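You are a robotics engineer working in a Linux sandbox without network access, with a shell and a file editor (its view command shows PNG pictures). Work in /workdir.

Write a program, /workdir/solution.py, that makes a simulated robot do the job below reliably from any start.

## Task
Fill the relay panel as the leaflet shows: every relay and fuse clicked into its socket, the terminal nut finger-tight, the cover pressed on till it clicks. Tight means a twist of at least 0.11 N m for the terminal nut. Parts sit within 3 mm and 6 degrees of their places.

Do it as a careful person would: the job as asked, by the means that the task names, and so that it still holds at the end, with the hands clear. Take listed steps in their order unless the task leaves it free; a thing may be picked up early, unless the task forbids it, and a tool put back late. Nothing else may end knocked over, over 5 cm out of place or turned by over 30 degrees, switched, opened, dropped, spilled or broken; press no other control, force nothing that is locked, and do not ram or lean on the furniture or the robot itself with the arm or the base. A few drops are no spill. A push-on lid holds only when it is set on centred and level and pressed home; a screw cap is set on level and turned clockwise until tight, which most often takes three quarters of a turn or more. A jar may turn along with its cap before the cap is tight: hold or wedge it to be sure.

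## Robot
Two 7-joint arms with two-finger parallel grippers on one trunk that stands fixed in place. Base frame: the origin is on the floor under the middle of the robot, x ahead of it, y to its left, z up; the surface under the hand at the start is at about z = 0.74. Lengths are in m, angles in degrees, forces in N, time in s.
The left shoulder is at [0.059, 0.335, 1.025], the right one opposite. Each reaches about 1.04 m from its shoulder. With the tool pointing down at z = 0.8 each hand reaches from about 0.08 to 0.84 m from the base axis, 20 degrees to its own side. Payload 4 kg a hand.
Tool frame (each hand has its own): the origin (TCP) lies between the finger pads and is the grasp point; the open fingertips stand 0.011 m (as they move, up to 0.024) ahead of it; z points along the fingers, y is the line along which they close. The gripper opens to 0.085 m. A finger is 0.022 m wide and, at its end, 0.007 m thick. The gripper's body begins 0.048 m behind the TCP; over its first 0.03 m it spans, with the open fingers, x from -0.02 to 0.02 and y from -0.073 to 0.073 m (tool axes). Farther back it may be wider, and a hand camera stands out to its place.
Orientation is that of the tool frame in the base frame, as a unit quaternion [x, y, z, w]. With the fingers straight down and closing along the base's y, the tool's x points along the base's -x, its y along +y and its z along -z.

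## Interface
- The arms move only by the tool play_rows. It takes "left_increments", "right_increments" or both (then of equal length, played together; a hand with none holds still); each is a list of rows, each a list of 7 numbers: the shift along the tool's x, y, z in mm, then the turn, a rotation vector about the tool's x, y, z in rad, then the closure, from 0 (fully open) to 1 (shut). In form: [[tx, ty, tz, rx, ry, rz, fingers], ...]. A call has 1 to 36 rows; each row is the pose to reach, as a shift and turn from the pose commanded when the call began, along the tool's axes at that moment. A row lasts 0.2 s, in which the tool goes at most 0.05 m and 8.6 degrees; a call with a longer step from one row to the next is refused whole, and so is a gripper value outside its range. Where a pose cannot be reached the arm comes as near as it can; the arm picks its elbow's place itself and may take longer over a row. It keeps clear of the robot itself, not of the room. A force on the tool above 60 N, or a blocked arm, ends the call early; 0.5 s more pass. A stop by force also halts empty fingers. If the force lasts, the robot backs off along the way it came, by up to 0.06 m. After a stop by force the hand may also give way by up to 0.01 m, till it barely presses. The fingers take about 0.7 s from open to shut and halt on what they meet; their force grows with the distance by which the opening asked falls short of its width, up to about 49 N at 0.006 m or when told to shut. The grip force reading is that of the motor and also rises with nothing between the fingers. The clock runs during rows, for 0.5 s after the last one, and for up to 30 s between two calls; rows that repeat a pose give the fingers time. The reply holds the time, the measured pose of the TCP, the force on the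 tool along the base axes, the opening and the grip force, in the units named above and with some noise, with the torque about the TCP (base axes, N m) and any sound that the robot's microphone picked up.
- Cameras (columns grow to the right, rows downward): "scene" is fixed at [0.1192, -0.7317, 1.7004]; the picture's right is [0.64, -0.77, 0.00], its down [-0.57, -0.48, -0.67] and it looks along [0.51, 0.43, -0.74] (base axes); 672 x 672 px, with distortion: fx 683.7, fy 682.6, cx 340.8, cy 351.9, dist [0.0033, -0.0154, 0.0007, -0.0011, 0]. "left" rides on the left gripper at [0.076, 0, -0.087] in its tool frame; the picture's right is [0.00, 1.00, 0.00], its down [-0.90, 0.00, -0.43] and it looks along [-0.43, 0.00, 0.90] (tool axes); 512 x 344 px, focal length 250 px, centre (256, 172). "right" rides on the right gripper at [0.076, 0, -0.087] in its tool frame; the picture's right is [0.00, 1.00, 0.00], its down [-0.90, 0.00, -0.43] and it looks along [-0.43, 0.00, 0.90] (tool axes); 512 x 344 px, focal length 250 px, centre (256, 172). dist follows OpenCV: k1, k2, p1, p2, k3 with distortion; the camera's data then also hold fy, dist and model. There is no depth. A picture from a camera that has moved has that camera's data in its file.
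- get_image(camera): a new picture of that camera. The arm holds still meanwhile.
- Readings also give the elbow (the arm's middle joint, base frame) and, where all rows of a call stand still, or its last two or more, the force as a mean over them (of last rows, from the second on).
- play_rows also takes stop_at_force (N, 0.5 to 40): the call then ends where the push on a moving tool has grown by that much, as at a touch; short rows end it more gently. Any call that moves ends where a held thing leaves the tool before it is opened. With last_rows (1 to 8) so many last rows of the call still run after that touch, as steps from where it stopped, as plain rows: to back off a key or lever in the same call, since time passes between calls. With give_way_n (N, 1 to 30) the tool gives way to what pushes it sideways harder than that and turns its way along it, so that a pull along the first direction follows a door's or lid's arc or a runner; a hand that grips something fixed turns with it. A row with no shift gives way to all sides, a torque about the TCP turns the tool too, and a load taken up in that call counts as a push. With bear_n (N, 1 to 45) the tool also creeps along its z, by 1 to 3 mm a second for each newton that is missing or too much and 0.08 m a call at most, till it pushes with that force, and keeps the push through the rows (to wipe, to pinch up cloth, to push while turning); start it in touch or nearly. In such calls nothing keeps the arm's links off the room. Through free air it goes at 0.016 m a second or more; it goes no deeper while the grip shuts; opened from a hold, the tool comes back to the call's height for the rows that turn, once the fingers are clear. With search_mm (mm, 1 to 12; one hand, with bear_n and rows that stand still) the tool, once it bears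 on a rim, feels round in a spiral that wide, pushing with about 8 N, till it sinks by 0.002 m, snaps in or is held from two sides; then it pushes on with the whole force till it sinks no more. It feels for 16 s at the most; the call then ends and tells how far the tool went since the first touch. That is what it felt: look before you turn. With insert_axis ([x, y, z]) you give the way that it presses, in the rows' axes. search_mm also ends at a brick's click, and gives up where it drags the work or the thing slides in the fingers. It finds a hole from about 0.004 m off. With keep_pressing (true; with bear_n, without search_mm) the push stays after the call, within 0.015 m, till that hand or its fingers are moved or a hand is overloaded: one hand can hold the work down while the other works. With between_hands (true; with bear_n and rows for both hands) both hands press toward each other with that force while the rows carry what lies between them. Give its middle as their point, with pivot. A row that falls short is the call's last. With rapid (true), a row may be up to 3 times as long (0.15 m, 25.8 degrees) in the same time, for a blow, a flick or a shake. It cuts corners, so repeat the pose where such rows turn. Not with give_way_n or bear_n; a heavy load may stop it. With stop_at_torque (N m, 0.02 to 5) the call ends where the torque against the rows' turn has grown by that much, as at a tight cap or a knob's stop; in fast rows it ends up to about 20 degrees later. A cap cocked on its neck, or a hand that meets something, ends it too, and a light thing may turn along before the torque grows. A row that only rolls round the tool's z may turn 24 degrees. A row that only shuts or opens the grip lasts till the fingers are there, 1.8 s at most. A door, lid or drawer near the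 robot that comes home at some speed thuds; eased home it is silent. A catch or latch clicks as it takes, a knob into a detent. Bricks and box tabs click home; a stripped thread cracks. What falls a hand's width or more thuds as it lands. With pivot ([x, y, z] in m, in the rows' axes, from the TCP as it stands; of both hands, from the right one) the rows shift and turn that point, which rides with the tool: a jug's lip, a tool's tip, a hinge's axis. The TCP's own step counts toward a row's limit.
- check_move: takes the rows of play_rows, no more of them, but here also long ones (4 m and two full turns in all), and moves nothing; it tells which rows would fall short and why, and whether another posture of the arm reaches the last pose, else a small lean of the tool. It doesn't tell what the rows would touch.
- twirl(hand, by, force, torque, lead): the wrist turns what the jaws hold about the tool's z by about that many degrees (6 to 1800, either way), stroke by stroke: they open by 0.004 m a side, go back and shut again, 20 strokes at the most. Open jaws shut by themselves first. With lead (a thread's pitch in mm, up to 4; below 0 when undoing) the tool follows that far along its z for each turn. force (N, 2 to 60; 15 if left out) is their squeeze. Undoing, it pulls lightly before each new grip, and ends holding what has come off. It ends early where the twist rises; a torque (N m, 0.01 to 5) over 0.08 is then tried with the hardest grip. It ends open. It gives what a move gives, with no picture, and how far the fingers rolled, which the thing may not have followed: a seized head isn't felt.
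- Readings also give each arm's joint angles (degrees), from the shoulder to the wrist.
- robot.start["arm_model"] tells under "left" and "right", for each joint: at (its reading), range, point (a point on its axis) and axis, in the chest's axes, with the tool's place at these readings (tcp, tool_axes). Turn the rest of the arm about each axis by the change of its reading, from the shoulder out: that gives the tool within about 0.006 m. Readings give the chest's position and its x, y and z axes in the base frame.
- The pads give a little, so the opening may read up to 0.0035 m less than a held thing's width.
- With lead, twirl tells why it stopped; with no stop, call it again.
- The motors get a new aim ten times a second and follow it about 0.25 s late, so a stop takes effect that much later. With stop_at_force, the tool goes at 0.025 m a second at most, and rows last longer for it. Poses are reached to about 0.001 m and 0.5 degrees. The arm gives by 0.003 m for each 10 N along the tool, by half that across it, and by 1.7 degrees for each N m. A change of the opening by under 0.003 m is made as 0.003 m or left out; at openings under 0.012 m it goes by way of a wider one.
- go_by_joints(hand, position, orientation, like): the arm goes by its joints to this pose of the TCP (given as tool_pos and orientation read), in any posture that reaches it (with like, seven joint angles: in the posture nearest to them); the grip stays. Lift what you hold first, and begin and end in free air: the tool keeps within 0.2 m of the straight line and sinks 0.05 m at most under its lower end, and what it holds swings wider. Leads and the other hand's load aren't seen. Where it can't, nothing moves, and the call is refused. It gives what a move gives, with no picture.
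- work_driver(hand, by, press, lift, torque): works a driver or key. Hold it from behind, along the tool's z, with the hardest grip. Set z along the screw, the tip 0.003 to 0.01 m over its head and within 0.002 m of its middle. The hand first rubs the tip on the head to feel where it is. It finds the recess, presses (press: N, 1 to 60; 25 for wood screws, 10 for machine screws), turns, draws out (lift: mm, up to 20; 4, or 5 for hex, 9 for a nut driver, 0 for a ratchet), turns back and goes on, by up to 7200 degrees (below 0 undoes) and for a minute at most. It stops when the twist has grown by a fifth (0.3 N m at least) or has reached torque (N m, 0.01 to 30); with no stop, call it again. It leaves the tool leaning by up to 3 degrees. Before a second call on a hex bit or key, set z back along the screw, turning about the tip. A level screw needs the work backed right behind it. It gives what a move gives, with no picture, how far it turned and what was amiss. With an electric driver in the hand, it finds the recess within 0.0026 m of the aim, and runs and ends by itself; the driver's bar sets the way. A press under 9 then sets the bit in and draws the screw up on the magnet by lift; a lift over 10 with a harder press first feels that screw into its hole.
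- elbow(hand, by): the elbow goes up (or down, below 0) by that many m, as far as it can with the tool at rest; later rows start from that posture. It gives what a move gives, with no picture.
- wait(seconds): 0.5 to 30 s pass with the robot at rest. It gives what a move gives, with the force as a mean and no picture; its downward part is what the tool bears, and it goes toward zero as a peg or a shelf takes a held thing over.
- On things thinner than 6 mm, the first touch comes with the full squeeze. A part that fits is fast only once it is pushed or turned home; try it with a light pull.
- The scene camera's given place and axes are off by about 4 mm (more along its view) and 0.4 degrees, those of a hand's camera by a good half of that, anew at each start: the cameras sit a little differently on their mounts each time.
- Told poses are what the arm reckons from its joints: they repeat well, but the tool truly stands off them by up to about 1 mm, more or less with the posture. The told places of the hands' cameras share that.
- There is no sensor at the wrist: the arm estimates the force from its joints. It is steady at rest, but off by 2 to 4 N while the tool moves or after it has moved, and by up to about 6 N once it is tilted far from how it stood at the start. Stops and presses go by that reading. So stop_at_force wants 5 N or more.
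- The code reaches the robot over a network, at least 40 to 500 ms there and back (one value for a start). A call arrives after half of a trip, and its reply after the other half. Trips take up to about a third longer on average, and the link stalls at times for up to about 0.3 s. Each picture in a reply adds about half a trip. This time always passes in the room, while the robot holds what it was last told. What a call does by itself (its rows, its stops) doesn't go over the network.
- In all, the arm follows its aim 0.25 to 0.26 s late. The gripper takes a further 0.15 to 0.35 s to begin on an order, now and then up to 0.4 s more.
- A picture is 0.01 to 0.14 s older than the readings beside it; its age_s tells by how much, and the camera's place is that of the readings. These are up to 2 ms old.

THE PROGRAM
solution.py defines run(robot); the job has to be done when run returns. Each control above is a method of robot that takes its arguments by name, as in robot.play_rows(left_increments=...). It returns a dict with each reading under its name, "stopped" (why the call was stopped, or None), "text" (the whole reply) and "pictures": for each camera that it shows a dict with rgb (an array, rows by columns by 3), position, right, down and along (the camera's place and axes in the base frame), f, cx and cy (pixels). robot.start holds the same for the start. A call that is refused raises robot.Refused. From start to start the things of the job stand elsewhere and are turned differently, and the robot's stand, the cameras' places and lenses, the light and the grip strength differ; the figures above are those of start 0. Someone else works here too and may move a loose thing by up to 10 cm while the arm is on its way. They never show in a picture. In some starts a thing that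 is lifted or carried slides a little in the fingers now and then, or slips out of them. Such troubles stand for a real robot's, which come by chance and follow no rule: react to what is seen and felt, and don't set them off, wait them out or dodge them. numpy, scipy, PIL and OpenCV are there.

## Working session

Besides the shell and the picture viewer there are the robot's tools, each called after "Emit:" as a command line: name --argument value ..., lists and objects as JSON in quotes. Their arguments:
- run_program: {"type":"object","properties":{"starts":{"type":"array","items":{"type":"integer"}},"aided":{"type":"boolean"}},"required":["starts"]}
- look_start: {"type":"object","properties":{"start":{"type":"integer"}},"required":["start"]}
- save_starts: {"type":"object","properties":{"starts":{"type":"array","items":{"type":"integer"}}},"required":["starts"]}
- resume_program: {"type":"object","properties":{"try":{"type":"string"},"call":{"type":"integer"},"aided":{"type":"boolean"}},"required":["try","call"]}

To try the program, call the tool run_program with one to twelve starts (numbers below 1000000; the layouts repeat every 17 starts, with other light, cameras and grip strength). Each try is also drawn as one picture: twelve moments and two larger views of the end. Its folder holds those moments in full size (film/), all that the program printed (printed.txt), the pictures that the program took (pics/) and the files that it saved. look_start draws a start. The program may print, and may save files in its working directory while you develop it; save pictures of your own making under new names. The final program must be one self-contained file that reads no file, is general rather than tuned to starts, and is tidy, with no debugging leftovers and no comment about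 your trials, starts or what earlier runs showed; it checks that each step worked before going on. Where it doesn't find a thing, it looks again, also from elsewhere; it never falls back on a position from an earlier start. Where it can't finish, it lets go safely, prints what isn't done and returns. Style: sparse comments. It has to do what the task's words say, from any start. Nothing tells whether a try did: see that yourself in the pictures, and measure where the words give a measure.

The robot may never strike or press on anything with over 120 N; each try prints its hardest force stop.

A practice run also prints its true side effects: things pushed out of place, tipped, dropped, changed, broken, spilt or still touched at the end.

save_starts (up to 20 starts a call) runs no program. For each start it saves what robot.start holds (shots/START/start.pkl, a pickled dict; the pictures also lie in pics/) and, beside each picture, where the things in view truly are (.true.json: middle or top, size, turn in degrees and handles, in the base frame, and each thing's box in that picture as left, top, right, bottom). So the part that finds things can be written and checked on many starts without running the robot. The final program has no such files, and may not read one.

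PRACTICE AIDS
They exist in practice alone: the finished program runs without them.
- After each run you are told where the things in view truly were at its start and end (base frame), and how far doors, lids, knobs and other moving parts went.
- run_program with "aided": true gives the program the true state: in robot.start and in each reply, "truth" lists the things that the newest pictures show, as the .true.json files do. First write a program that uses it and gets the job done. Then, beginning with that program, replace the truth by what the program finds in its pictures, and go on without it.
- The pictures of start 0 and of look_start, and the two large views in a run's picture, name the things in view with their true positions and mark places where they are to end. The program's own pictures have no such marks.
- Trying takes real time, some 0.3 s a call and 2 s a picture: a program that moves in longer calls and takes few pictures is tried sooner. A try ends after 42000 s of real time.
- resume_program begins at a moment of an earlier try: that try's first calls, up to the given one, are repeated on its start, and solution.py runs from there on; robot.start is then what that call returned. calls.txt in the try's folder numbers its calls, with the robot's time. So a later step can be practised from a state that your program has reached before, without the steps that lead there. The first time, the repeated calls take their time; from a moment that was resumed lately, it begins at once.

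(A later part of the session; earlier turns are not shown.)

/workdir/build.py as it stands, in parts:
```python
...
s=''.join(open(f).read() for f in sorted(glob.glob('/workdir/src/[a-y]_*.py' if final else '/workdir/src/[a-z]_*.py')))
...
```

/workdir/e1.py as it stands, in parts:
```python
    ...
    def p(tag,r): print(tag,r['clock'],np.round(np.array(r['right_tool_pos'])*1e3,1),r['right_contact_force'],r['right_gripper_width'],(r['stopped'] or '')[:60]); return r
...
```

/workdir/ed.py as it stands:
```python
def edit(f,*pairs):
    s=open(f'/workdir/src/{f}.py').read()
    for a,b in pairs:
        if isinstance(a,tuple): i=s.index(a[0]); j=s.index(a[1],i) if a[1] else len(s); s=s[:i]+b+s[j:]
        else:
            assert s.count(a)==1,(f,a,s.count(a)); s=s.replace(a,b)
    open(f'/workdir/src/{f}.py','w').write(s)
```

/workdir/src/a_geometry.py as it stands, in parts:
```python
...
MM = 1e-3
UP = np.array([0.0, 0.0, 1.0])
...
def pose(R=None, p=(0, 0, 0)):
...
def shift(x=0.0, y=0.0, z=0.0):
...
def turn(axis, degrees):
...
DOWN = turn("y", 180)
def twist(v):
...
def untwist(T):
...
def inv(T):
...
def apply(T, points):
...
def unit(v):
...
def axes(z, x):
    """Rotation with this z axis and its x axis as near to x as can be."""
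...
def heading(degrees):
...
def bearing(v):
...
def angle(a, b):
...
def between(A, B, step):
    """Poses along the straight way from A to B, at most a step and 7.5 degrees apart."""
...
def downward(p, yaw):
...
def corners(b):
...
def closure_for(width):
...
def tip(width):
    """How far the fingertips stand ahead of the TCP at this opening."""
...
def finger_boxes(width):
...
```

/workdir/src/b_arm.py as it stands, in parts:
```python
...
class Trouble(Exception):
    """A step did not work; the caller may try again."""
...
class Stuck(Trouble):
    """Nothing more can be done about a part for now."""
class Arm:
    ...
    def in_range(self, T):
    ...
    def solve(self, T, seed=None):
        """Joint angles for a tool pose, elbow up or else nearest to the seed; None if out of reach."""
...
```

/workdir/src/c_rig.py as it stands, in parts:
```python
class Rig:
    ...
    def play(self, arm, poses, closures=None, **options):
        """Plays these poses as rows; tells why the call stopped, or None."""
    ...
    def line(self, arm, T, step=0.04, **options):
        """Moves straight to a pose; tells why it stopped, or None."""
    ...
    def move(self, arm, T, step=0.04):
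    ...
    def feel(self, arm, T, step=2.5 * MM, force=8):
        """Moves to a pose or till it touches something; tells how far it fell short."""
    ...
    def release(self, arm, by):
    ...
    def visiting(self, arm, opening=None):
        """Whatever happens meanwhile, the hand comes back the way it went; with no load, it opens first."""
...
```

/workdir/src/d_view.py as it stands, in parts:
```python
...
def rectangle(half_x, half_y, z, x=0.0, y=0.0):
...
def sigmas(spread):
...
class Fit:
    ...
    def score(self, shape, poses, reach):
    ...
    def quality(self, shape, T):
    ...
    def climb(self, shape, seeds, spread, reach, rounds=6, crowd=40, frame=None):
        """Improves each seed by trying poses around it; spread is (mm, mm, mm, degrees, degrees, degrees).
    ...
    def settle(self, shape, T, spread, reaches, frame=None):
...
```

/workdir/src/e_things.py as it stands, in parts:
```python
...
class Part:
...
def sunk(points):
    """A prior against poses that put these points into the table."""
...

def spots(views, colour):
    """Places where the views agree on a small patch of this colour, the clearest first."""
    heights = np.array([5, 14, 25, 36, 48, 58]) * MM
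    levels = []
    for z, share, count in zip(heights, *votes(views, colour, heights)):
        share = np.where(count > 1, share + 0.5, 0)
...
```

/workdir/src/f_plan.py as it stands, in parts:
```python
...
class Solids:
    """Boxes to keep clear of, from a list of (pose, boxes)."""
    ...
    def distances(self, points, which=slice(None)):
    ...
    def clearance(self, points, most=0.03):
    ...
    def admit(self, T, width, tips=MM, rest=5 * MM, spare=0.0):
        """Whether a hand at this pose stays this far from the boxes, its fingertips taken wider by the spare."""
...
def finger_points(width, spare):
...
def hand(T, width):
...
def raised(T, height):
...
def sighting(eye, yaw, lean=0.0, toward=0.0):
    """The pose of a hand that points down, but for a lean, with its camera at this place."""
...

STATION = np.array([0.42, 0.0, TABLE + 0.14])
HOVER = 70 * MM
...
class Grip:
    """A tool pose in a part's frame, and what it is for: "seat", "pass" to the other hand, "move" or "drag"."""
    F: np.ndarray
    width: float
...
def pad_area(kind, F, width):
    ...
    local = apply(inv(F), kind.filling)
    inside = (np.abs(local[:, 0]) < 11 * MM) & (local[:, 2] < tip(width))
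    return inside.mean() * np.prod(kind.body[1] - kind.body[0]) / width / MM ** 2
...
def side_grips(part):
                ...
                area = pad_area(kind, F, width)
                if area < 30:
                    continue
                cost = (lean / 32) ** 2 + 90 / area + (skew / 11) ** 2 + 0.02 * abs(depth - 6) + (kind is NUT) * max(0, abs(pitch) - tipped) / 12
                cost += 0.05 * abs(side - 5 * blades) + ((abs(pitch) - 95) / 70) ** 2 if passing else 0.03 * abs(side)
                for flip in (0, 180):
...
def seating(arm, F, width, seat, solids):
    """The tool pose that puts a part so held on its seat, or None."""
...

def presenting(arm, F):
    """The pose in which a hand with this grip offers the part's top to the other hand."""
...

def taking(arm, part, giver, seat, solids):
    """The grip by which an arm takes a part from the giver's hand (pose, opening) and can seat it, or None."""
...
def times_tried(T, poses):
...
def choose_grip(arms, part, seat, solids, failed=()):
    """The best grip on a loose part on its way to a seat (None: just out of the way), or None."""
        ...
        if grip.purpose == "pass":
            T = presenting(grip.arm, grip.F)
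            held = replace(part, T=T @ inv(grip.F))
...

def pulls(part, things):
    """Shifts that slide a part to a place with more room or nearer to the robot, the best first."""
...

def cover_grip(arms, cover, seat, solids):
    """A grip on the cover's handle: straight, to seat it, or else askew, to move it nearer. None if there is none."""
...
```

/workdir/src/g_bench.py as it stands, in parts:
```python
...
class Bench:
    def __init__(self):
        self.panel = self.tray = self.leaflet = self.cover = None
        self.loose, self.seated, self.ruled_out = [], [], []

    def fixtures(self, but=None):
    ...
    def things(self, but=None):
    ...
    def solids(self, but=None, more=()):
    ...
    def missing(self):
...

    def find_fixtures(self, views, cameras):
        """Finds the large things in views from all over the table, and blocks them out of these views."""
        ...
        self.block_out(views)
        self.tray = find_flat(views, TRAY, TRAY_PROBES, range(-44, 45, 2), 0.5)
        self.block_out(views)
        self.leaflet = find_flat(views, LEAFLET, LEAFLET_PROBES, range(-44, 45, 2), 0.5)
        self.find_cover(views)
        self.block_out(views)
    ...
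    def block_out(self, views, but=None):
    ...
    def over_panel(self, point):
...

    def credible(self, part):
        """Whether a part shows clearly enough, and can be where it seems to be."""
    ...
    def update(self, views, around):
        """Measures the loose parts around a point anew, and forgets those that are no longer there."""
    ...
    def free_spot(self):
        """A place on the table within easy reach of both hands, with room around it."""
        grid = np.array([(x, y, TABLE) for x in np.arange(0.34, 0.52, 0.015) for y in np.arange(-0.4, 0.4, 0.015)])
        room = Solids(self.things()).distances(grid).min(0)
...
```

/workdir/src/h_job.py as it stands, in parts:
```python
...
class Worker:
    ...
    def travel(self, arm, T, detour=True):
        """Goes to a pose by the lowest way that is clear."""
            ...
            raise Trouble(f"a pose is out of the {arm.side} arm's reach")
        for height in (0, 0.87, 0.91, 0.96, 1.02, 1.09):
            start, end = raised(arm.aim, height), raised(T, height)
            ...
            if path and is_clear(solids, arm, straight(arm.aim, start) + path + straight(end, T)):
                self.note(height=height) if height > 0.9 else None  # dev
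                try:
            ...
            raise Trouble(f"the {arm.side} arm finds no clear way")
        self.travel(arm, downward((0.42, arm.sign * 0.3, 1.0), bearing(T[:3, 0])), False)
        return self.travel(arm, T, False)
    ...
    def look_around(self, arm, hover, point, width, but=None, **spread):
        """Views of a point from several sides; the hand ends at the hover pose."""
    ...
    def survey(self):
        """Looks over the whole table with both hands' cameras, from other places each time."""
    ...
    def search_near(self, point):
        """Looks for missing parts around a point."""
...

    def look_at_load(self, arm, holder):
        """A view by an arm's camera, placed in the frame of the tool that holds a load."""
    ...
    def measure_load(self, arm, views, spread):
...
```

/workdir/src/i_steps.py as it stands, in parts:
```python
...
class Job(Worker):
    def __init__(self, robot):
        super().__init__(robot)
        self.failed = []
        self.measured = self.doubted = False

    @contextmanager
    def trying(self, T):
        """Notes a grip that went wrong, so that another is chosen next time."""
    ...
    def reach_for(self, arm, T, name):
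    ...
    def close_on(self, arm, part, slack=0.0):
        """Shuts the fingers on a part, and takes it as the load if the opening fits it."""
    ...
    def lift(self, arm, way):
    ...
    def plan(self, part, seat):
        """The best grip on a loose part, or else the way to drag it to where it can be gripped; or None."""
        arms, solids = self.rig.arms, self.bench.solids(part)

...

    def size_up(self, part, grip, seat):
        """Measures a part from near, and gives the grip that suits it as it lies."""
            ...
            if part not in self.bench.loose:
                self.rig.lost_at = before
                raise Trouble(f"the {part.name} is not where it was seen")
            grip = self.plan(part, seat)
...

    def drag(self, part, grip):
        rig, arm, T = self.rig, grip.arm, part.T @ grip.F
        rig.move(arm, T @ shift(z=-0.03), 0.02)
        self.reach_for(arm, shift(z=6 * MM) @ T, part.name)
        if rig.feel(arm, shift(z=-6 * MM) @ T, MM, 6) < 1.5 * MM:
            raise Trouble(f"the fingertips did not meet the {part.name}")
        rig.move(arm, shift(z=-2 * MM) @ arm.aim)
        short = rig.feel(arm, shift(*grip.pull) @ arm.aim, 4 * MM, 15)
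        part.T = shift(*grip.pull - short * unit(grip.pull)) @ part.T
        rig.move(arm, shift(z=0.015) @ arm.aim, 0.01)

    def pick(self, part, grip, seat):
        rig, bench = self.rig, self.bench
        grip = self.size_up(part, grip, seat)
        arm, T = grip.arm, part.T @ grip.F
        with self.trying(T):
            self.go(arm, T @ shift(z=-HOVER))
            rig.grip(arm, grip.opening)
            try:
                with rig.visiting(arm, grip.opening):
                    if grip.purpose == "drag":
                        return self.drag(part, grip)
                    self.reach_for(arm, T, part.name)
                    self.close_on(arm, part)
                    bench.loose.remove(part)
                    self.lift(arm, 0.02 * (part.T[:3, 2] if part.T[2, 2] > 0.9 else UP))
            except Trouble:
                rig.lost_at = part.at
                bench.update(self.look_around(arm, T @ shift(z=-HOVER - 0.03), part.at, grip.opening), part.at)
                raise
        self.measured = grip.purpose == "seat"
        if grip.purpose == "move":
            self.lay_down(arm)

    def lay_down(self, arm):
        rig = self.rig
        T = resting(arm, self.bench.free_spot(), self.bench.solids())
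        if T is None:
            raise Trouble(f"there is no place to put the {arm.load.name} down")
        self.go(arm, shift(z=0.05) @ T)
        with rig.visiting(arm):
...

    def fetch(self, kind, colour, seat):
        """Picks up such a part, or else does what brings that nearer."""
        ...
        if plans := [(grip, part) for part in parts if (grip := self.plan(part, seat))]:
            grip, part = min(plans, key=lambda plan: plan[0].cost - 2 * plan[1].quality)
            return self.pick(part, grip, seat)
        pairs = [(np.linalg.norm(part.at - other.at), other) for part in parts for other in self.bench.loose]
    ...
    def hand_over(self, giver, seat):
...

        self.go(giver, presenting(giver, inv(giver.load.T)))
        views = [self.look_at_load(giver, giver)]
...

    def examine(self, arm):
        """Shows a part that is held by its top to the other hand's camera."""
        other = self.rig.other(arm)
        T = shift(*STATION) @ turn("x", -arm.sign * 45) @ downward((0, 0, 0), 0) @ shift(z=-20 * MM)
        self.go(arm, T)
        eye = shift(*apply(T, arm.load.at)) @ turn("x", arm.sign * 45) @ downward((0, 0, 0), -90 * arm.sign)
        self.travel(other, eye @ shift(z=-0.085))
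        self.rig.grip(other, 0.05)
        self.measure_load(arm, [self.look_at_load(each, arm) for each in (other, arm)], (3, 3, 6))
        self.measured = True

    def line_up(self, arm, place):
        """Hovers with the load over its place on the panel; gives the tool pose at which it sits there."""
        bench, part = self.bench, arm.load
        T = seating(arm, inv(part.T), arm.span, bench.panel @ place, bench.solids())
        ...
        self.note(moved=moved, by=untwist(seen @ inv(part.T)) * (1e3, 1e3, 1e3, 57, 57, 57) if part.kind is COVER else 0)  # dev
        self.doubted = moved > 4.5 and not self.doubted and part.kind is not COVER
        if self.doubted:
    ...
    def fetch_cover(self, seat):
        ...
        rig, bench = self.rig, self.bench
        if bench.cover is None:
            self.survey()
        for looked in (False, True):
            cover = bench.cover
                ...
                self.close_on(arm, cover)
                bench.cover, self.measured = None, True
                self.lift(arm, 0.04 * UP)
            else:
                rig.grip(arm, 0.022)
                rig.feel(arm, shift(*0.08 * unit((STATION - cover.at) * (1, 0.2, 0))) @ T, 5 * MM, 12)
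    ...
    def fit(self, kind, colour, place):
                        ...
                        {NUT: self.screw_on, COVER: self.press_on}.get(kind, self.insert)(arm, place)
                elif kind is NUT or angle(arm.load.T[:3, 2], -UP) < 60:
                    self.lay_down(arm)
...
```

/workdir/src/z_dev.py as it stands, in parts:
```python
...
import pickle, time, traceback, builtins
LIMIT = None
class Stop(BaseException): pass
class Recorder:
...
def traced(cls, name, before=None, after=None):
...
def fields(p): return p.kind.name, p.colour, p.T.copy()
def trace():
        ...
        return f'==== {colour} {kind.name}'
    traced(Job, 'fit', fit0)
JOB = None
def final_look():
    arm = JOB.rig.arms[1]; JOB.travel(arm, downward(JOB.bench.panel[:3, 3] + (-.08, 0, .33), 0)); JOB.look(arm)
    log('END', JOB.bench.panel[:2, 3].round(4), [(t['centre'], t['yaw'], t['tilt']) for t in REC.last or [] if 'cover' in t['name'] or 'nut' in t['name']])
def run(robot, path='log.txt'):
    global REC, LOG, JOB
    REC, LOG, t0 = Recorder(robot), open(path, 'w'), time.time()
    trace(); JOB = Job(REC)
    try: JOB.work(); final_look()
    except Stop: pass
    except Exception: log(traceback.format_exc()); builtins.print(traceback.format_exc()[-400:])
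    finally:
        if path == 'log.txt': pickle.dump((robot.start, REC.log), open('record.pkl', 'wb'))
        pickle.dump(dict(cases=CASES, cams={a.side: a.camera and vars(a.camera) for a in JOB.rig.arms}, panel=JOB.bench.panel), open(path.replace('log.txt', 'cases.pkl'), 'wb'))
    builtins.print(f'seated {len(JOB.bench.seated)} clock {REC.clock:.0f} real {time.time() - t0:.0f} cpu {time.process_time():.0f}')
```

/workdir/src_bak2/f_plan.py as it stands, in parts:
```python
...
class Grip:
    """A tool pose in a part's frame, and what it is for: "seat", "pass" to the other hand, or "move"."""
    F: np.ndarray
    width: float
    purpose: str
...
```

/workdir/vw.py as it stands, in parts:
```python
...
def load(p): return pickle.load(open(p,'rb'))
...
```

```bash
cd /workdir && cat > t.py <<'E'
from ed import edit
edit('f_plan',
('STATION = np.array([0.42, 0.0, TABLE + 0.14])','STATION = np.array([0.46, 0.0, TABLE + 0.07])'),
('''"seat", "pass" to the other hand, "move" or "drag"."""''','''"seat", "pass" to the other hand, or "move".

    With a pull it is no grip but a place for the shut fingertips: "low" or "high" behind the part, or on its "top"."""'''),
('local[:, 2] < tip(width))','local[:, 2] < tip(width) - 1.5 * MM)'),
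('if area < 30:','if area < 18:'),
('''                cost = (lean / 32) ** 2 + 90 / area + (skew / 11) ** 2 + 0.02 * abs(depth - 6) + (kind is NUT) * max(0, abs(pitch) - tipped) / 12
''','''                cost = (lean / 32) ** 2 + 65 / area + (skew / 11) ** 2 + 0.02 * abs(depth - 6)
                cost += (kind is NUT) * max(0, abs(pitch) - tipped) / 12
'''),
(('def presenting(','def taking('),'''def meeting(solids, *poses):
    """Poses of hands that point at the origin, moved to the lowest point over the station where they have room."""
    for rise in np.arange(0, 0.13, 0.02):
        placed = [shift(*STATION + rise * UP) @ T @ shift(z=-20 * MM) for T in poses]
        if all(solids.admit(T, 0.05, 0.035, 0.02) for T in placed):
            break
    return placed


def presenting(arm, F, solids):
    """The pose in which a hand with this grip offers the part's top to the other hand."""
    apart = np.clip(angle(F[:3, 2], -UP), 80, 150)
    lean = turn("x", -arm.sign * apart / 2)
    T = max((lean @ turn("z", yaw) @ DOWN for yaw in (90, -90)), key=lambda T: (T @ inv(F))[:3, 2] @ (0, -arm.sign, 1))
    return meeting(solids, T, inv(lean) @ DOWN)[0]


'''),
('T = presenting(grip.arm, grip.F)','T = presenting(grip.arm, grip.F, solids)'),
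(('def pulls(','def cover_grip('),'''def pulls(part, things, yaw):
    """Shifts that slide a part to a place with more room or nearer to the robot, the best first."""
    points, options = apply(part.T, part.kind.skin) + 3 * MM * UP, []
    least = min(things.clearance(points), 2 * MM) - MM
    for direction, length in itertools.product(range(0, 360, 30), (0.025, 0.045, 0.08, 0.13)):
        pull = heading(yaw + direction) * length
        x, y, _ = end = part.at + pull
        if 0.3 < x < max(0.79, part.at[0]) and all(things.clearance(points + share * pull) > least
                                                   for share in np.linspace(0.1, 1, 10)):
            room = min(things.distances(end[None]).min(), 0.05)
            options.append((room - 0.12 * length - 0.5 * max(0, x - 0.73) - 0.5 * max(0, abs(y) - 0.4), pull))
    return [pull for _, pull in sorted(options, key=lambda option: -option[0])]


def dragging(arms, part, pull, levels, solids, failed):
    """The way to move a part by a pull with the shut fingertips at one of these levels, or None."""
    points, way = apply(part.T, part.kind.tips), unit(pull)
    low, top = np.sort(apply(part.T, corners(part.kind.body))[:, 2])[[0, -1]]
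    heights = {"low": low + 3 * MM, "high": top - 4.5 * MM, "top": top}
    for lean, level, aside, arm, yaw in itertools.product(range(0, 51, 10), levels, (0, 30, -30), arms, (90, -90, 0, 180)):
        T = sighting(part.at, bearing(pull) + yaw, lean, bearing(part.at - arm.shoulder) + aside)
        tips = rectangle(11, 7, tip(0) / MM) @ T[:3, :3].T
        T[:3, 3] = np.r_[part.at[:2], heights[level]] - tips[tips[:, 2] < tips[:, 2].min() + 2 * MM].mean(0)
        if level != "top":
            pads = apply(T, finger_points(0.0, 0.0)[0])
            T[:3, 3] -= way * ((pads[pads[:, 2] < top + 2 * MM] @ way).max() - (points @ way).min() + 2.5 * MM)
        path = [*(shift(*share * pull) @ T for share in np.linspace(0, 1, 6)), T @ shift(z=-0.03), T @ shift(z=-HOVER)]
        if times_tried(T, failed) or not all(arm.in_range(A) and solids.admit(A, 0.0, 1.5 * MM) for A in path):
            continue
        q = arm.solve(T)
        if q is not None and abs(q[6]) < 2.6 and all(arm.solve(A, q) is not None for A in path):
            return Grip(inv(part.T) @ T, 0.0, level, DRAG_COST, 0.0, arm, pull)
    return None


def resting(arm, spot, solids):
    """The tool pose that lets the hand's load rest at a spot, lying flat (the nut: standing), or None."""
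    part = arm.load
    axis = part.T[:3, 2]
    if part.kind is NUT:
        up = axis if axis[2] < -0.4 else np.cross(axis, (0, 1, 0)) * -np.sign(axis[0] + 1e-9)
    else:
        faces = part.T[:3, :2].T if part.kind is RELAY else part.T[:3, 1:2].T
        up = min(np.r_[faces, -faces], key=lambda face: face[2])
    lean = math.radians(min(angle(up, -UP), 50))
    up = math.sin(lean) * unit(up * (1, 1, 0)) - math.cos(lean) * UP
    points = np.vstack([apply(part.T, part.kind.tips), HAND_POINTS,
                        *(corners(b) for width in (arm.span, arm.span + 0.012) for b in finger_boxes(width))])
    options = []
    for yaw in range(0, 360, 30):
        T = turn("z", yaw) @ pose(axes(up, (0, 1, 0.1)).T)
        T[:3, 3] = spot - apply(T, part.at) * (1, 1, 0) + (1.5 * MM - apply(T, points)[:, 2].min()) * UP
        q = arm.solve(T)
        if q is not None and arm.solve(shift(z=0.05) @ T, q) is not None and solids.admit(T, arm.span + 0.012, 0.0, MM):
            options.append((np.abs(q - arm.q).max() + 0.5 * abs(q[6]), T))
    return min(options, key=lambda option: option[0])[1] if options else None


'''))
edit('g_bench',
('''self.leaflet = self.cover = None
        self.loose,''','''self.leaflet = self.cover = self.tray_place = None
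        self.loose,'''),
('''    def find_fixtures(''','''    def of_sort(self, kind, colour):
        return [part for part in self.loose if (part.kind, part.colour) == (kind, colour)]

    def find_fixtures('''),
('''range(-44, 45, 2), 0.5)
        self.block_out(views)
''','''range(-44, 45, 2), 0.5)
        self.tray_place = self.tray if self.tray_place is None else self.tray_place
        self.block_out(views)
'''),
('''    def credible(''','''    def on_tray(self, point):
        return self.tray is not None and (np.abs(apply(inv(self.tray), point)[:2]) < TRAY_BOXES[0][1, :2] + 0.01).all()

    def harmless(self, part, pull):
        """As much of a pull on a part as would leave the tray near its place if that came along; or None."""
        if not self.on_tray(part.at):
            return pull
        pull = unit(pull) * min(np.linalg.norm(pull), 0.035)
        return pull if np.linalg.norm((self.tray - self.tray_place)[:3, 3] + pull) < 0.042 else None

    def credible('''),
('np.arange(0.34, 0.52, 0.015)','np.arange(0.39, 0.53, 0.015)'))
edit('e_things',
('''def spots(''','''def fit_cover(views, start):
    """The cover however it has come to rest after a fall from that pose."""
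    near = apply(start, COVER.middle)
    fit = Fit(views, "black", near, sunk(COVER.tips))
    steps = fit.random.standard_normal((6000, 6)) * sigmas((25, 25, 0, 14, 14, 10))
    steps[:, 2] = fit.random.uniform(TABLE + COVER.middle[2], near[2] + 0.01, len(steps)) - near[2]
    seeds = np.array([shift(*near) @ twist(step) @ shift(*-near) @ start for step in steps])
    seeds = seeds[np.argsort(-fit.score(COVER.bare, seeds, 4 * MM))[:16]]
    seeds, _ = fit.climb(COVER.bare, seeds, (5, 5, 5, 8, 8, 8), 2 * MM, 6, 40)
    seeds, _ = fit.climb(COVER.whole, seeds[:6], (1, 1, 1, 5, 5, 2), 2 * MM, 6, 60)
    T = fit.settle(COVER.whole, seeds[0], (1, 1, 1, 1.5, 1.5, 1), (MM, 0))
    return Part(COVER, "black", T, fit.quality(COVER.bare, T))


def spots('''))
edit('h_job',
('(0, 0.87, 0.91, 0.96, 1.02, 1.09)','(0, 0.84, 0.87, 0.9, 0.93, 0.97, 1.02, 1.09)'),
('self.note(height=height) if height > 0.9 else None','self.note(height=height) if height > 0.88 and arm.load else None'),
('downward((0.42, arm.sign * 0.3, 1.0), bearing','downward((0.44, arm.sign * 0.25, 0.88 if arm.load else 1.0), bearing'),
('''    def look_at_load(''','''    def search_cover(self, lost):
        """Looks for the cover under the place where it left the hand."""
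        arm = min(self.rig.arms, key=lambda arm: np.linalg.norm(arm.T[:3, 3] - lost.at))
        self.rig.grip(arm, 0.04)
        self.rig.line(arm, raised(arm.aim, 1.0))
        hover = downward(np.r_[lost.at[:2] - self.random.uniform((0.06, -0.03), (0.12, 0.03)), 0.98], 180)
        cover = fit_cover(self.look_around(arm, hover, lost.at - 0.04 * UP, 0.04, count=3, scale=1.5), lost.T)
        self.note(cover=cover.at, quality=cover.quality, tilt=angle(cover.T[:3, 2], UP))  # dev
        self.bench.cover = cover if cover.quality > 0.3 else None

    def look_at_load('''))
edit('i_steps',
('''        self.failed = []
        self.measured = self.doubted = False
''','''        self.failed, self.dragged = [], []
        self.measured = self.doubted = False
        self.cover_place = None
'''),
(('        arms, solids = self.rig.arms, self.bench.solids(part)','    def size_up('),'''        arms, bench, solids = self.rig.arms, self.bench, self.bench.solids(part)

        def frees(pull):
            grip = choose_grip(arms, replace(part, T=shift(*pull) @ part.T), seat, solids, self.failed)
            return grip and grip.cost < DRAG_COST

        grip = choose_grip(arms, part, seat, solids, self.failed)
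        if grip is not None and grip.cost < DRAG_COST:
            return grip
        ways = pulls(part, Solids(bench.things(part)), bearing(bench.tray[:3, 0]) if bench.on_tray(part.at) else 0)[:10]
        for way in itertools.chain(filter(frees, ways), ways):
            tried = [level for at, pull, level in self.dragged if np.linalg.norm(part.at - at) < 0.012 and angle(way, pull) < 20]
            levels, pull = [level for level in ("low", "high", "top") if level not in tried], bench.harmless(part, way)
            if pull is not None and (drag := dragging(arms, part, pull, levels, solids, self.failed)):
                return drag
        return grip

'''),
('''                self.rig.lost_at = before
''','''                self.rig.lost = part
'''),
(('    def drag(','    def fetch('),'''    def drag(self, part, grip):
        """Slides a part along with the shut fingertips; it has then to be found anew."""
        rig, arm, T = self.rig, grip.arm, part.T @ grip.F
        self.dragged.append((part.at, grip.pull, grip.purpose))
        if grip.purpose == "top":
            self.reach_for(arm, shift(z=6 * MM) @ T, part.name)
            if rig.feel(arm, shift(z=-6 * MM) @ T, MM, 6) < 1.5 * MM:
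                raise Trouble(f"the fingertips did not meet the {part.name}")
            rig.move(arm, shift(z=-3 * MM) @ arm.aim)
        else:
            self.reach_for(arm, T, part.name)
        rig.feel(arm, shift(*grip.pull) @ arm.aim, 4 * MM, 12)
        rig.line(arm, shift(*0.015 * UP - 2 * MM * unit(grip.pull)) @ arm.aim, 0.01)
        self.bench.loose.remove(part)
        rig.lost = replace(part, T=shift(*grip.pull * 0.7) @ part.T)

    def take(self, part, grip):
        self.reach_for(grip.arm, part.T @ grip.F, part.name)
        self.close_on(grip.arm, part)
        self.bench.loose.remove(part)
        self.lift(grip.arm, 0.02 * (part.T[:3, 2] if part.T[2, 2] > 0.9 else UP))

    def pick(self, part, grip, seat):
        rig, bench = self.rig, self.bench
        grip = self.size_up(part, grip, seat)
        arm, T = grip.arm, part.T @ grip.F
        with self.trying(T):
            self.go(arm, T @ shift(z=-HOVER))
            rig.grip(arm, grip.opening)
            try:
                with rig.visiting(arm, grip.opening):
                    (self.take if grip.pull is None else self.drag)(part, grip)
            except Trouble:
                rig.lost = part
                bench.update(self.look_around(arm, T @ shift(z=-HOVER - 0.03), part.at, grip.opening), part.at)
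                raise
        self.measured = grip.purpose == "seat"
        if grip.purpose == "move":
            self.lay_down(arm)
        elif grip.pull is not None and bench.on_tray(part.at):
            self.survey()

    def lay_down(self, arm):
        rig, bench, part = self.rig, self.bench, arm.load
        if part.kind is COVER:
            T = seating(arm, inv(part.T), arm.span, self.cover_place, bench.solids())
        else:
            T = resting(arm, bench.free_spot(), bench.solids())
        if T is None:
            raise Trouble(f"there is no place to put the {part.name} down")
        self.go(arm, shift(z=0.04) @ T)
        with rig.visiting(arm):
            rig.move(arm, shift(z=0.02) @ T, 0.02)
            rig.feel(arm, T, 1.5 * MM, 6)
            part.T = arm.T @ part.T
            if part.kind is COVER:
                bench.cover = part
            else:
                bench.loose.append(part)
            rig.release(arm, 0.012)

    def locate(self, kind, colour):
        """The loose parts of this sort. It first looks for what has gone astray, and all over the table if need be."""
        bench, lost, self.rig.lost = self.bench, self.rig.lost, None
        if lost and (lost.kind, lost.colour) in bench.missing():
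            self.search_near(lost.at)
        if not bench.of_sort(kind, colour):
            self.survey()
        if not bench.of_sort(kind, colour):
            bench.ruled_out = []
            raise Stuck(f"no {Part(kind, colour, None).name} is to be seen")
        return bench.of_sort(kind, colour)

'''),
('''            grip, part = min(plans, key=lambda plan: plan[0].cost - 2 * plan[1].quality)
''','''            grip, part = min(plans, key=lambda p: p[0].cost - 2 * p[1].quality - 5 * self.bench.over_panel(p[1].at))
'''),
('''        self.failed = []
        self.bench.loose''','''        self.failed, self.dragged = [], []
        self.bench.loose'''),
('presenting(giver, inv(giver.load.T)))','presenting(giver, inv(giver.load.T), self.bench.solids()))'),
(('    def examine(','    def line_up('),'''    def examine(self, arm):
        """Measures a load that is held by its top; a small one is shown to the other hand's camera as well."""
        other, lookers = self.rig.other(arm), [arm]
        if arm.load.kind is not COVER:
            T, eye = meeting(self.bench.solids(), turn("x", -arm.sign * 45) @ downward((0, 0, 0), 0),
                             turn("x", arm.sign * 45) @ downward((0, 0, 0), -90 * arm.sign) @ shift(z=-0.065))
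            self.go(arm, T)
            self.travel(other, eye)
            self.rig.grip(other, 0.05)
            lookers.append(other)
        self.measure_load(arm, [self.look_at_load(each, arm) for each in lookers], (3, 3, 6))
        self.measured = True

'''),
(' and not self.doubted and part.kind is not COVER',' and not self.doubted'),
('''        if bench.cover is None:
            self.survey()
''','''        if bench.cover is None and rig.lost and rig.lost.kind is COVER:
            self.search_cover(rig.lost)
        if bench.cover is None:
            self.survey()
'''),
('''                bench.cover, self.measured = None, True
''','''                bench.cover, self.measured = None, True
                if self.cover_place is None:
                    self.cover_place = cover.T
'''),
('''                elif kind is NUT or angle''','''                elif kind in (NUT, COVER) or angle'''))
edit('z_dev',
('''    traced(Job, 'fit', fit0)''','''    traced(Job, 'fit', fit0)
    fc = fit_cover
    def fit_cover2(views, start):
        r = fc(views, start); CASES.append(dict(tag='cover', views=[v.index for v in views], start=start, after=fields(r), fixtures=JOB.bench.fixtures())); return r
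    globals()['fit_cover'] = fit_cover2
    press = Job.press_on; left = [DROP]
    def press2(s, arm, place):
        if not left[0]: return press(s, arm, place)
        left[0] -= 1; rng = np.random.default_rng(int(abs(s.rig.robot.start['right_tool_pos'][0]) * 1e4) + left[0] + len(REC.log))
        T = shift(z=.065) @ seating(arm, inv(arm.load.T), arm.span, s.bench.panel @ place, s.bench.solids()); A = raised(arm.aim, T[2, 3])
        f = rng.uniform(.25, 1); v = untwist(inv(A) @ T); log('TEST DROP at', round(f, 2))
        s.go(arm, A @ twist(v * max(0, f - .15))); P = between(arm.aim, A @ twist(v * f), .02)
        s.rig.play(arm, P + P[-1:] * 2, [1.0] * max(0, len(P) - 2) + [closure_for(.019)] * min(len(P) + 2, 4)); s.rig.grip(arm, 0)
        raise Trouble('test drop left it in the fingers')
    Job.press_on = press2'''),
('LIMIT = None','LIMIT = None\nDROP = 0'))
E
python t.py; cat build.py; grep -n "lost_at" src/[a-z]_*.py
```

```text
import glob,sys,re
final='final' in sys.argv
s=''.join(open(f).read() for f in sorted(glob.glob('/workdir/src/[a-y]_*.py' if final else '/workdir/src/[a-z]_*.py')))
if final: s=''.join(l for l in s.splitlines(True) if not l.rstrip().endswith('# dev'))
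for a in sys.argv[1:]:
    if '=' in a:
        k=a.split('=')[0]; s,n=re.subn(rf'(?m)^{k} = .*$',a.replace('=',' = ',1),s); assert n==1
compile(s,'solution.py','exec'); open('/workdir/solution.py','w').write(s); print(len(s.splitlines()),'lines')
```

```bash
cd /workdir && wc -l src/*.py && cat build.py ed.py rep.sh && cat src/a_geometry.py src/b_arm.py
```

```text
   157 src/a_geometry.py
    94 src/b_arm.py
   122 src/c_rig.py
   338 src/d_view.py
    28 src/dev_survey.py
   254 src/e_things.py
   102 src/explore_base.py
   379 src/f_plan.py
   122 src/g_bench.py
   125 src/h_job.py
   382 src/i_steps.py
   111 src/z_dev.py
  2214 total
import glob,sys,re
final='final' in sys.argv
s=''.join(open(f).read() for f in sorted(glob.glob('/workdir/src/[a-y]_*.py' if final else '/workdir/src/[a-z]_*.py')))
if final: s=''.join(l for l in s.splitlines(True) if not l.rstrip().endswith('# dev'))
for a in sys.argv[1:]:
    if '=' in a:
        k=a.split('=')[0]; s,n=re.subn(rf'(?m)^{k} = .*$',a.replace('=',' = ',1),s); assert n==1
compile(s,'solution.py','exec'); open('/workdir/solution.py','w').write(s); print(len(s.splitlines()),'lines')
def edit(f,*pairs):
    s=open(f'/workdir/src/{f}.py').read()
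    for a,b in pairs:
        if isinstance(a,tuple): i=s.index(a[0]); j=s.index(a[1],i) if a[1] else len(s); s=s[:i]+b+s[j:]
        else:
            assert s.count(a)==1,(f,a,s.count(a)); s=s.replace(a,b)
    open(f'/workdir/src/{f}.py','w').write(s)
for d in runs/$1_start*; do echo "--- $d"; grep -E '!!|survey ->|search_near ->|lay_down|examine|END|rror|pull\[|left the tool' $d/log.txt | grep -v 'survey -> missing \[\]' | sed 's/^ *//; s/ [0-9.]* */ /; s/Setback: //' | cut -c1-${2:-130} | uniq -f1 -c | sed 's/^ *1 //; s/^ *\([0-9]*\) \([0-9]* \)/\1x \2/' | head -${3:-14}; done
"""Fills the relay panel: relays, middle fuse row, front fuse row, terminal nut, cover.

A lying part is picked by one hand, taken over from its top by the other, and pressed into its socket.
Lengths are in metres. A part's frame has its origin on the seating face, z away from the blades, x along them.
"""
import functools
import itertools
import math
from collections import Counter
from contextlib import contextmanager, suppress
from dataclasses import dataclass, field, replace

import cv2
import numpy as np
from scipy import ndimage
from scipy.spatial.transform import Rotation

MM = 1e-3
UP = np.array([0.0, 0.0, 1.0])
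SIDES = ("left", "right")


# ---------------------------------------------------------------- geometry

def pose(R=None, p=(0, 0, 0)):
    T = np.eye(4)
    if R is not None:
        T[:3, :3] = R
    T[:3, 3] = p
    return T


def shift(x=0.0, y=0.0, z=0.0):
    return pose(p=(x, y, z))


def turn(axis, degrees):
    return pose(cv2.Rodrigues(np.eye(3)["xyz".index(axis)] * math.radians(degrees))[0])


DOWN = turn("y", 180)


def twist(v):
    return pose(Rotation.from_rotvec(v[3:6]).as_matrix(), v[:3])


def untwist(T):
    return np.r_[T[:3, 3], Rotation.from_matrix(T[:3, :3]).as_rotvec()]


def inv(T):
    return pose(T[:3, :3].T, -T[:3, :3].T @ T[:3, 3])


def apply(T, points):
    return np.asarray(points) @ T[:3, :3].T + T[:3, 3]


def unit(v):
    v = np.asarray(v, float)
    return v / (np.linalg.norm(v, axis=-1, keepdims=True) + 1e-12)


def axes(z, x):
    """Rotation with this z axis and its x axis as near to x as can be."""
    z = unit(z)
    y = unit(np.cross(z, x))
    return np.column_stack([np.cross(y, z), y, z])


def heading(degrees):
    return np.array([math.cos(math.radians(degrees)), math.sin(math.radians(degrees)), 0.0])


def bearing(v):
    return math.degrees(math.atan2(v[1], v[0]))


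def angle(a, b):
    return math.degrees(math.acos(np.clip(unit(a) @ unit(b), -1, 1)))


def gap(A, B):
    """Distance and angle (degrees) between two poses."""
    v = untwist(inv(A) @ B)
    return np.linalg.norm(v[:3]), math.degrees(np.linalg.norm(v[3:]))


def between(A, B, step):
    """Poses along the straight way from A to B, at most a step and 7.5 degrees apart."""
    v = untwist(inv(A) @ B)
    n = max(1, math.ceil(np.linalg.norm(v[:3]) / step), math.ceil(np.linalg.norm(v[3:]) / 0.13))
    return [A @ twist(v * k / n) for k in range(1, n + 1)]


def downward(p, yaw):
    return pose(axes(-UP, heading(yaw)), p)


def box(x, y, z):
    """Box as [low corner, high corner] from extents in mm; a single number is a half width."""
    return np.array([(-e, e) if np.isscalar(e) else sorted(e) for e in (x, y, z)], float).T * MM


def corners(b):
    return np.array(list(itertools.product(*b.T)))


def skin(b, step):
    """Points over the surface of a box."""
    lines = [np.linspace(lo, hi, max(2, math.ceil((hi - lo) / step) + 1)) for lo, hi in b.T]
    points = np.stack(np.meshgrid(*lines, indexing="ij"), -1).reshape(-1, 3)
    return points[((points == b[0]) | (points == b[1])).any(1)]


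def hidden(points, eyes, b):
    """For each eye, which of the points lie behind or in a box."""
    low, high = b[0] + 0.6 * MM - points, b[1] - 0.6 * MM - points
    enter, leave = 0.0, 1.0
    for k in range(3):
        ray = 1 / (eyes[:, k, None] - points[:, k] + 1e-9)
        one, two = low[:, k] * ray, high[:, k] * ray
        enter, leave = np.maximum(enter, np.minimum(one, two)), np.minimum(leave, np.maximum(one, two))
    return enter < leave


def grown(b, by):
    return b + [[-by], [by]]


# ---------------------------------------------------------------- the hand's shape

OPEN = 85 * MM
WRIST = 309.5 * MM
CAMERA_AT = np.array([76, 0, -87]) * MM
CAMERA_AXES = axes([-0.4305, 0, 0.9026], [0, 1, 0])
HAND_BOXES = [box(20, 76, (-100, -48)), box(40, 43, (-310, -95)), box((-56, -30), 19, (-122, -80)),
              box((68, 102), 16, (-120, -79)), box((38, 70), 8, (-128, -100)), box((36, 90), 46, (-163, -136))]


def closure_for(width):
    return float(np.clip(1 - width / OPEN, 0, 1))


def tip(width):
    """How far the fingertips stand ahead of the TCP at this opening."""
    return math.sqrt(0.0570 ** 2 - (width / 2 - 0.005) ** 2) - 0.0326


def finger_boxes(width):
    w, t = width / 2 / MM, tip(width) / MM
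    out = []
    for s in (-1, 1):
        out += [box(11, (s * w, s * (w + 7)), (t - 38, t)), box(7.5, (s * w, s * (w + 13.5)), (t - 40, t - 6)),
                box(15, (s * w, s * (w + 16)), (t - 50, t - 37)), box(19.5, (s * 0.7 * w, s * (w + 33)), (t - 72, t - 43))]
    return out


# ---------------------------------------------------------------- arms

class Trouble(Exception):
    """A step did not work; the caller may try again."""


class Refusal(Trouble):
    """The robot would not make a move, or not all of it, though it met nothing."""


class Stuck(Trouble):
    """Nothing more can be done about a part for now."""


class Arm:
    def __init__(self, start, side):
        model = start["arm_model"][side]
        chest = pose(np.array(start["chest axes"], float).T, start["chest position"])
        self.side = side
        self.sign = 1 if side == "left" else -1
        self.zero = np.radians(model["at"])
        self.limits = np.radians(model["range"]) + np.radians([4, -4])
        self.limits[3, 0] = math.radians(16)
        self.points = apply(chest, model["point"])
        self.axes = unit(np.array(model["axis"]) @ chest[:3, :3].T)
        self.tool = chest @ pose(Rotation.from_matrix(np.array(model["tool_axes"]).T).as_matrix(), model["tcp"])
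        self.skew = np.array([np.cross(np.eye(3), w) for w in self.axes])
        self.shoulder = self.points[1]
        self.read(start)
        self.aim = self.T.copy()
        self.closure = 0.0
        self.load = None
        self.span = 0.0
        self.camera = None

    def read(self, reply):
        s = self.side
        self.T = pose(Rotation.from_quat(reply[s + "_orientation"]).as_matrix(), reply[s + "_tool_pos"])
        self.q = np.radians(reply[s + "_joint angles"])
        self.width = reply[s + "_gripper_width"]
        self.force = np.array(reply[s + "_contact_force"])

    def forward(self, q):
        """Tool pose, and the joints' places and axes."""
        d = (q - self.zero)[:, None, None]
        steps = np.eye(3) + np.sin(d) * self.skew + (1 - np.cos(d)) * (self.skew @ self.skew)
        R, t = np.eye(3), np.zeros(3)
        places, directions = np.empty((7, 3)), np.empty((7, 3))
        for i in range(7):
            places[i], directions[i] = R @ self.points[i] + t, R @ self.axes[i]
            R = R @ steps[i]
            t = places[i] - R @ self.points[i]
        return pose(R, t) @ self.tool, places, directions

    def in_range(self, T):
        wrist = T[:3, 3] - WRIST * T[:3, 2]
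        own, other = np.linalg.norm(wrist - self.shoulder * [(1, 1, 1), (1, -1, 1)], axis=1)
        return 0.3 < own < 0.728 and other > 0.33 and own + other > 0.74

    def solve(self, T, seed=None):
        """Joint angles for a tool pose, elbow up or else nearest to the seed; None if out of reach."""
        if not self.in_range(T):
            return None
        if seed is not None:
            return self.descend(T, seed, None)
        swing = -self.sign * bearing(T[:3, 3] - WRIST * T[:3, 2] - self.shoulder)
        for elbow in (-30, 0, -60):
            rest = np.radians([swing - 0.42 * elbow, 40, elbow, 85, 10, 60, 0])
            D = inv(self.forward(rest)[0]) @ T
            roll = math.atan2(D[1, 0] - D[0, 1], D[0, 0] + D[1, 1])
            rest[6] = roll * np.sign(self.axes[6] @ self.tool[:3, 2])
            q = self.descend(T, rest, rest[2])
            if q is not None:
                return q
        return None

    def descend(self, T, q, elbow):
        q = np.array(q, float)
        for i in range(30):
            F, places, directions = self.forward(q)
            error = np.r_[T[:3, 3] - F[:3, 3], 0.3 * cv2.Rodrigues(T[:3, :3] @ F[:3, :3].T)[0].ravel()]
            if np.linalg.norm(error) < 2e-4:
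                if elbow is not None:
                    q[6] = (q[6] + np.pi) % (2 * np.pi) - np.pi
                return q if ((q > self.limits[:, 0]) & (q < self.limits[:, 1])).all() else None
            J = np.vstack([np.cross(directions, F[:3, 3] - places).T, 0.3 * directions.T])
            if elbow is not None:
                J, error = np.vstack([J, 0.1 * np.eye(7)[2]]), np.r_[error, 0.1 * (elbow - q[2])]
            step = J.T @ np.linalg.solve(J @ J.T + 1e-5 * np.eye(len(J)), error)
            q += step * min(1.0, 0.5 / max(1e-9, np.abs(step).max()))
            q[3] = max(q[3], 0.15)
        return None
```

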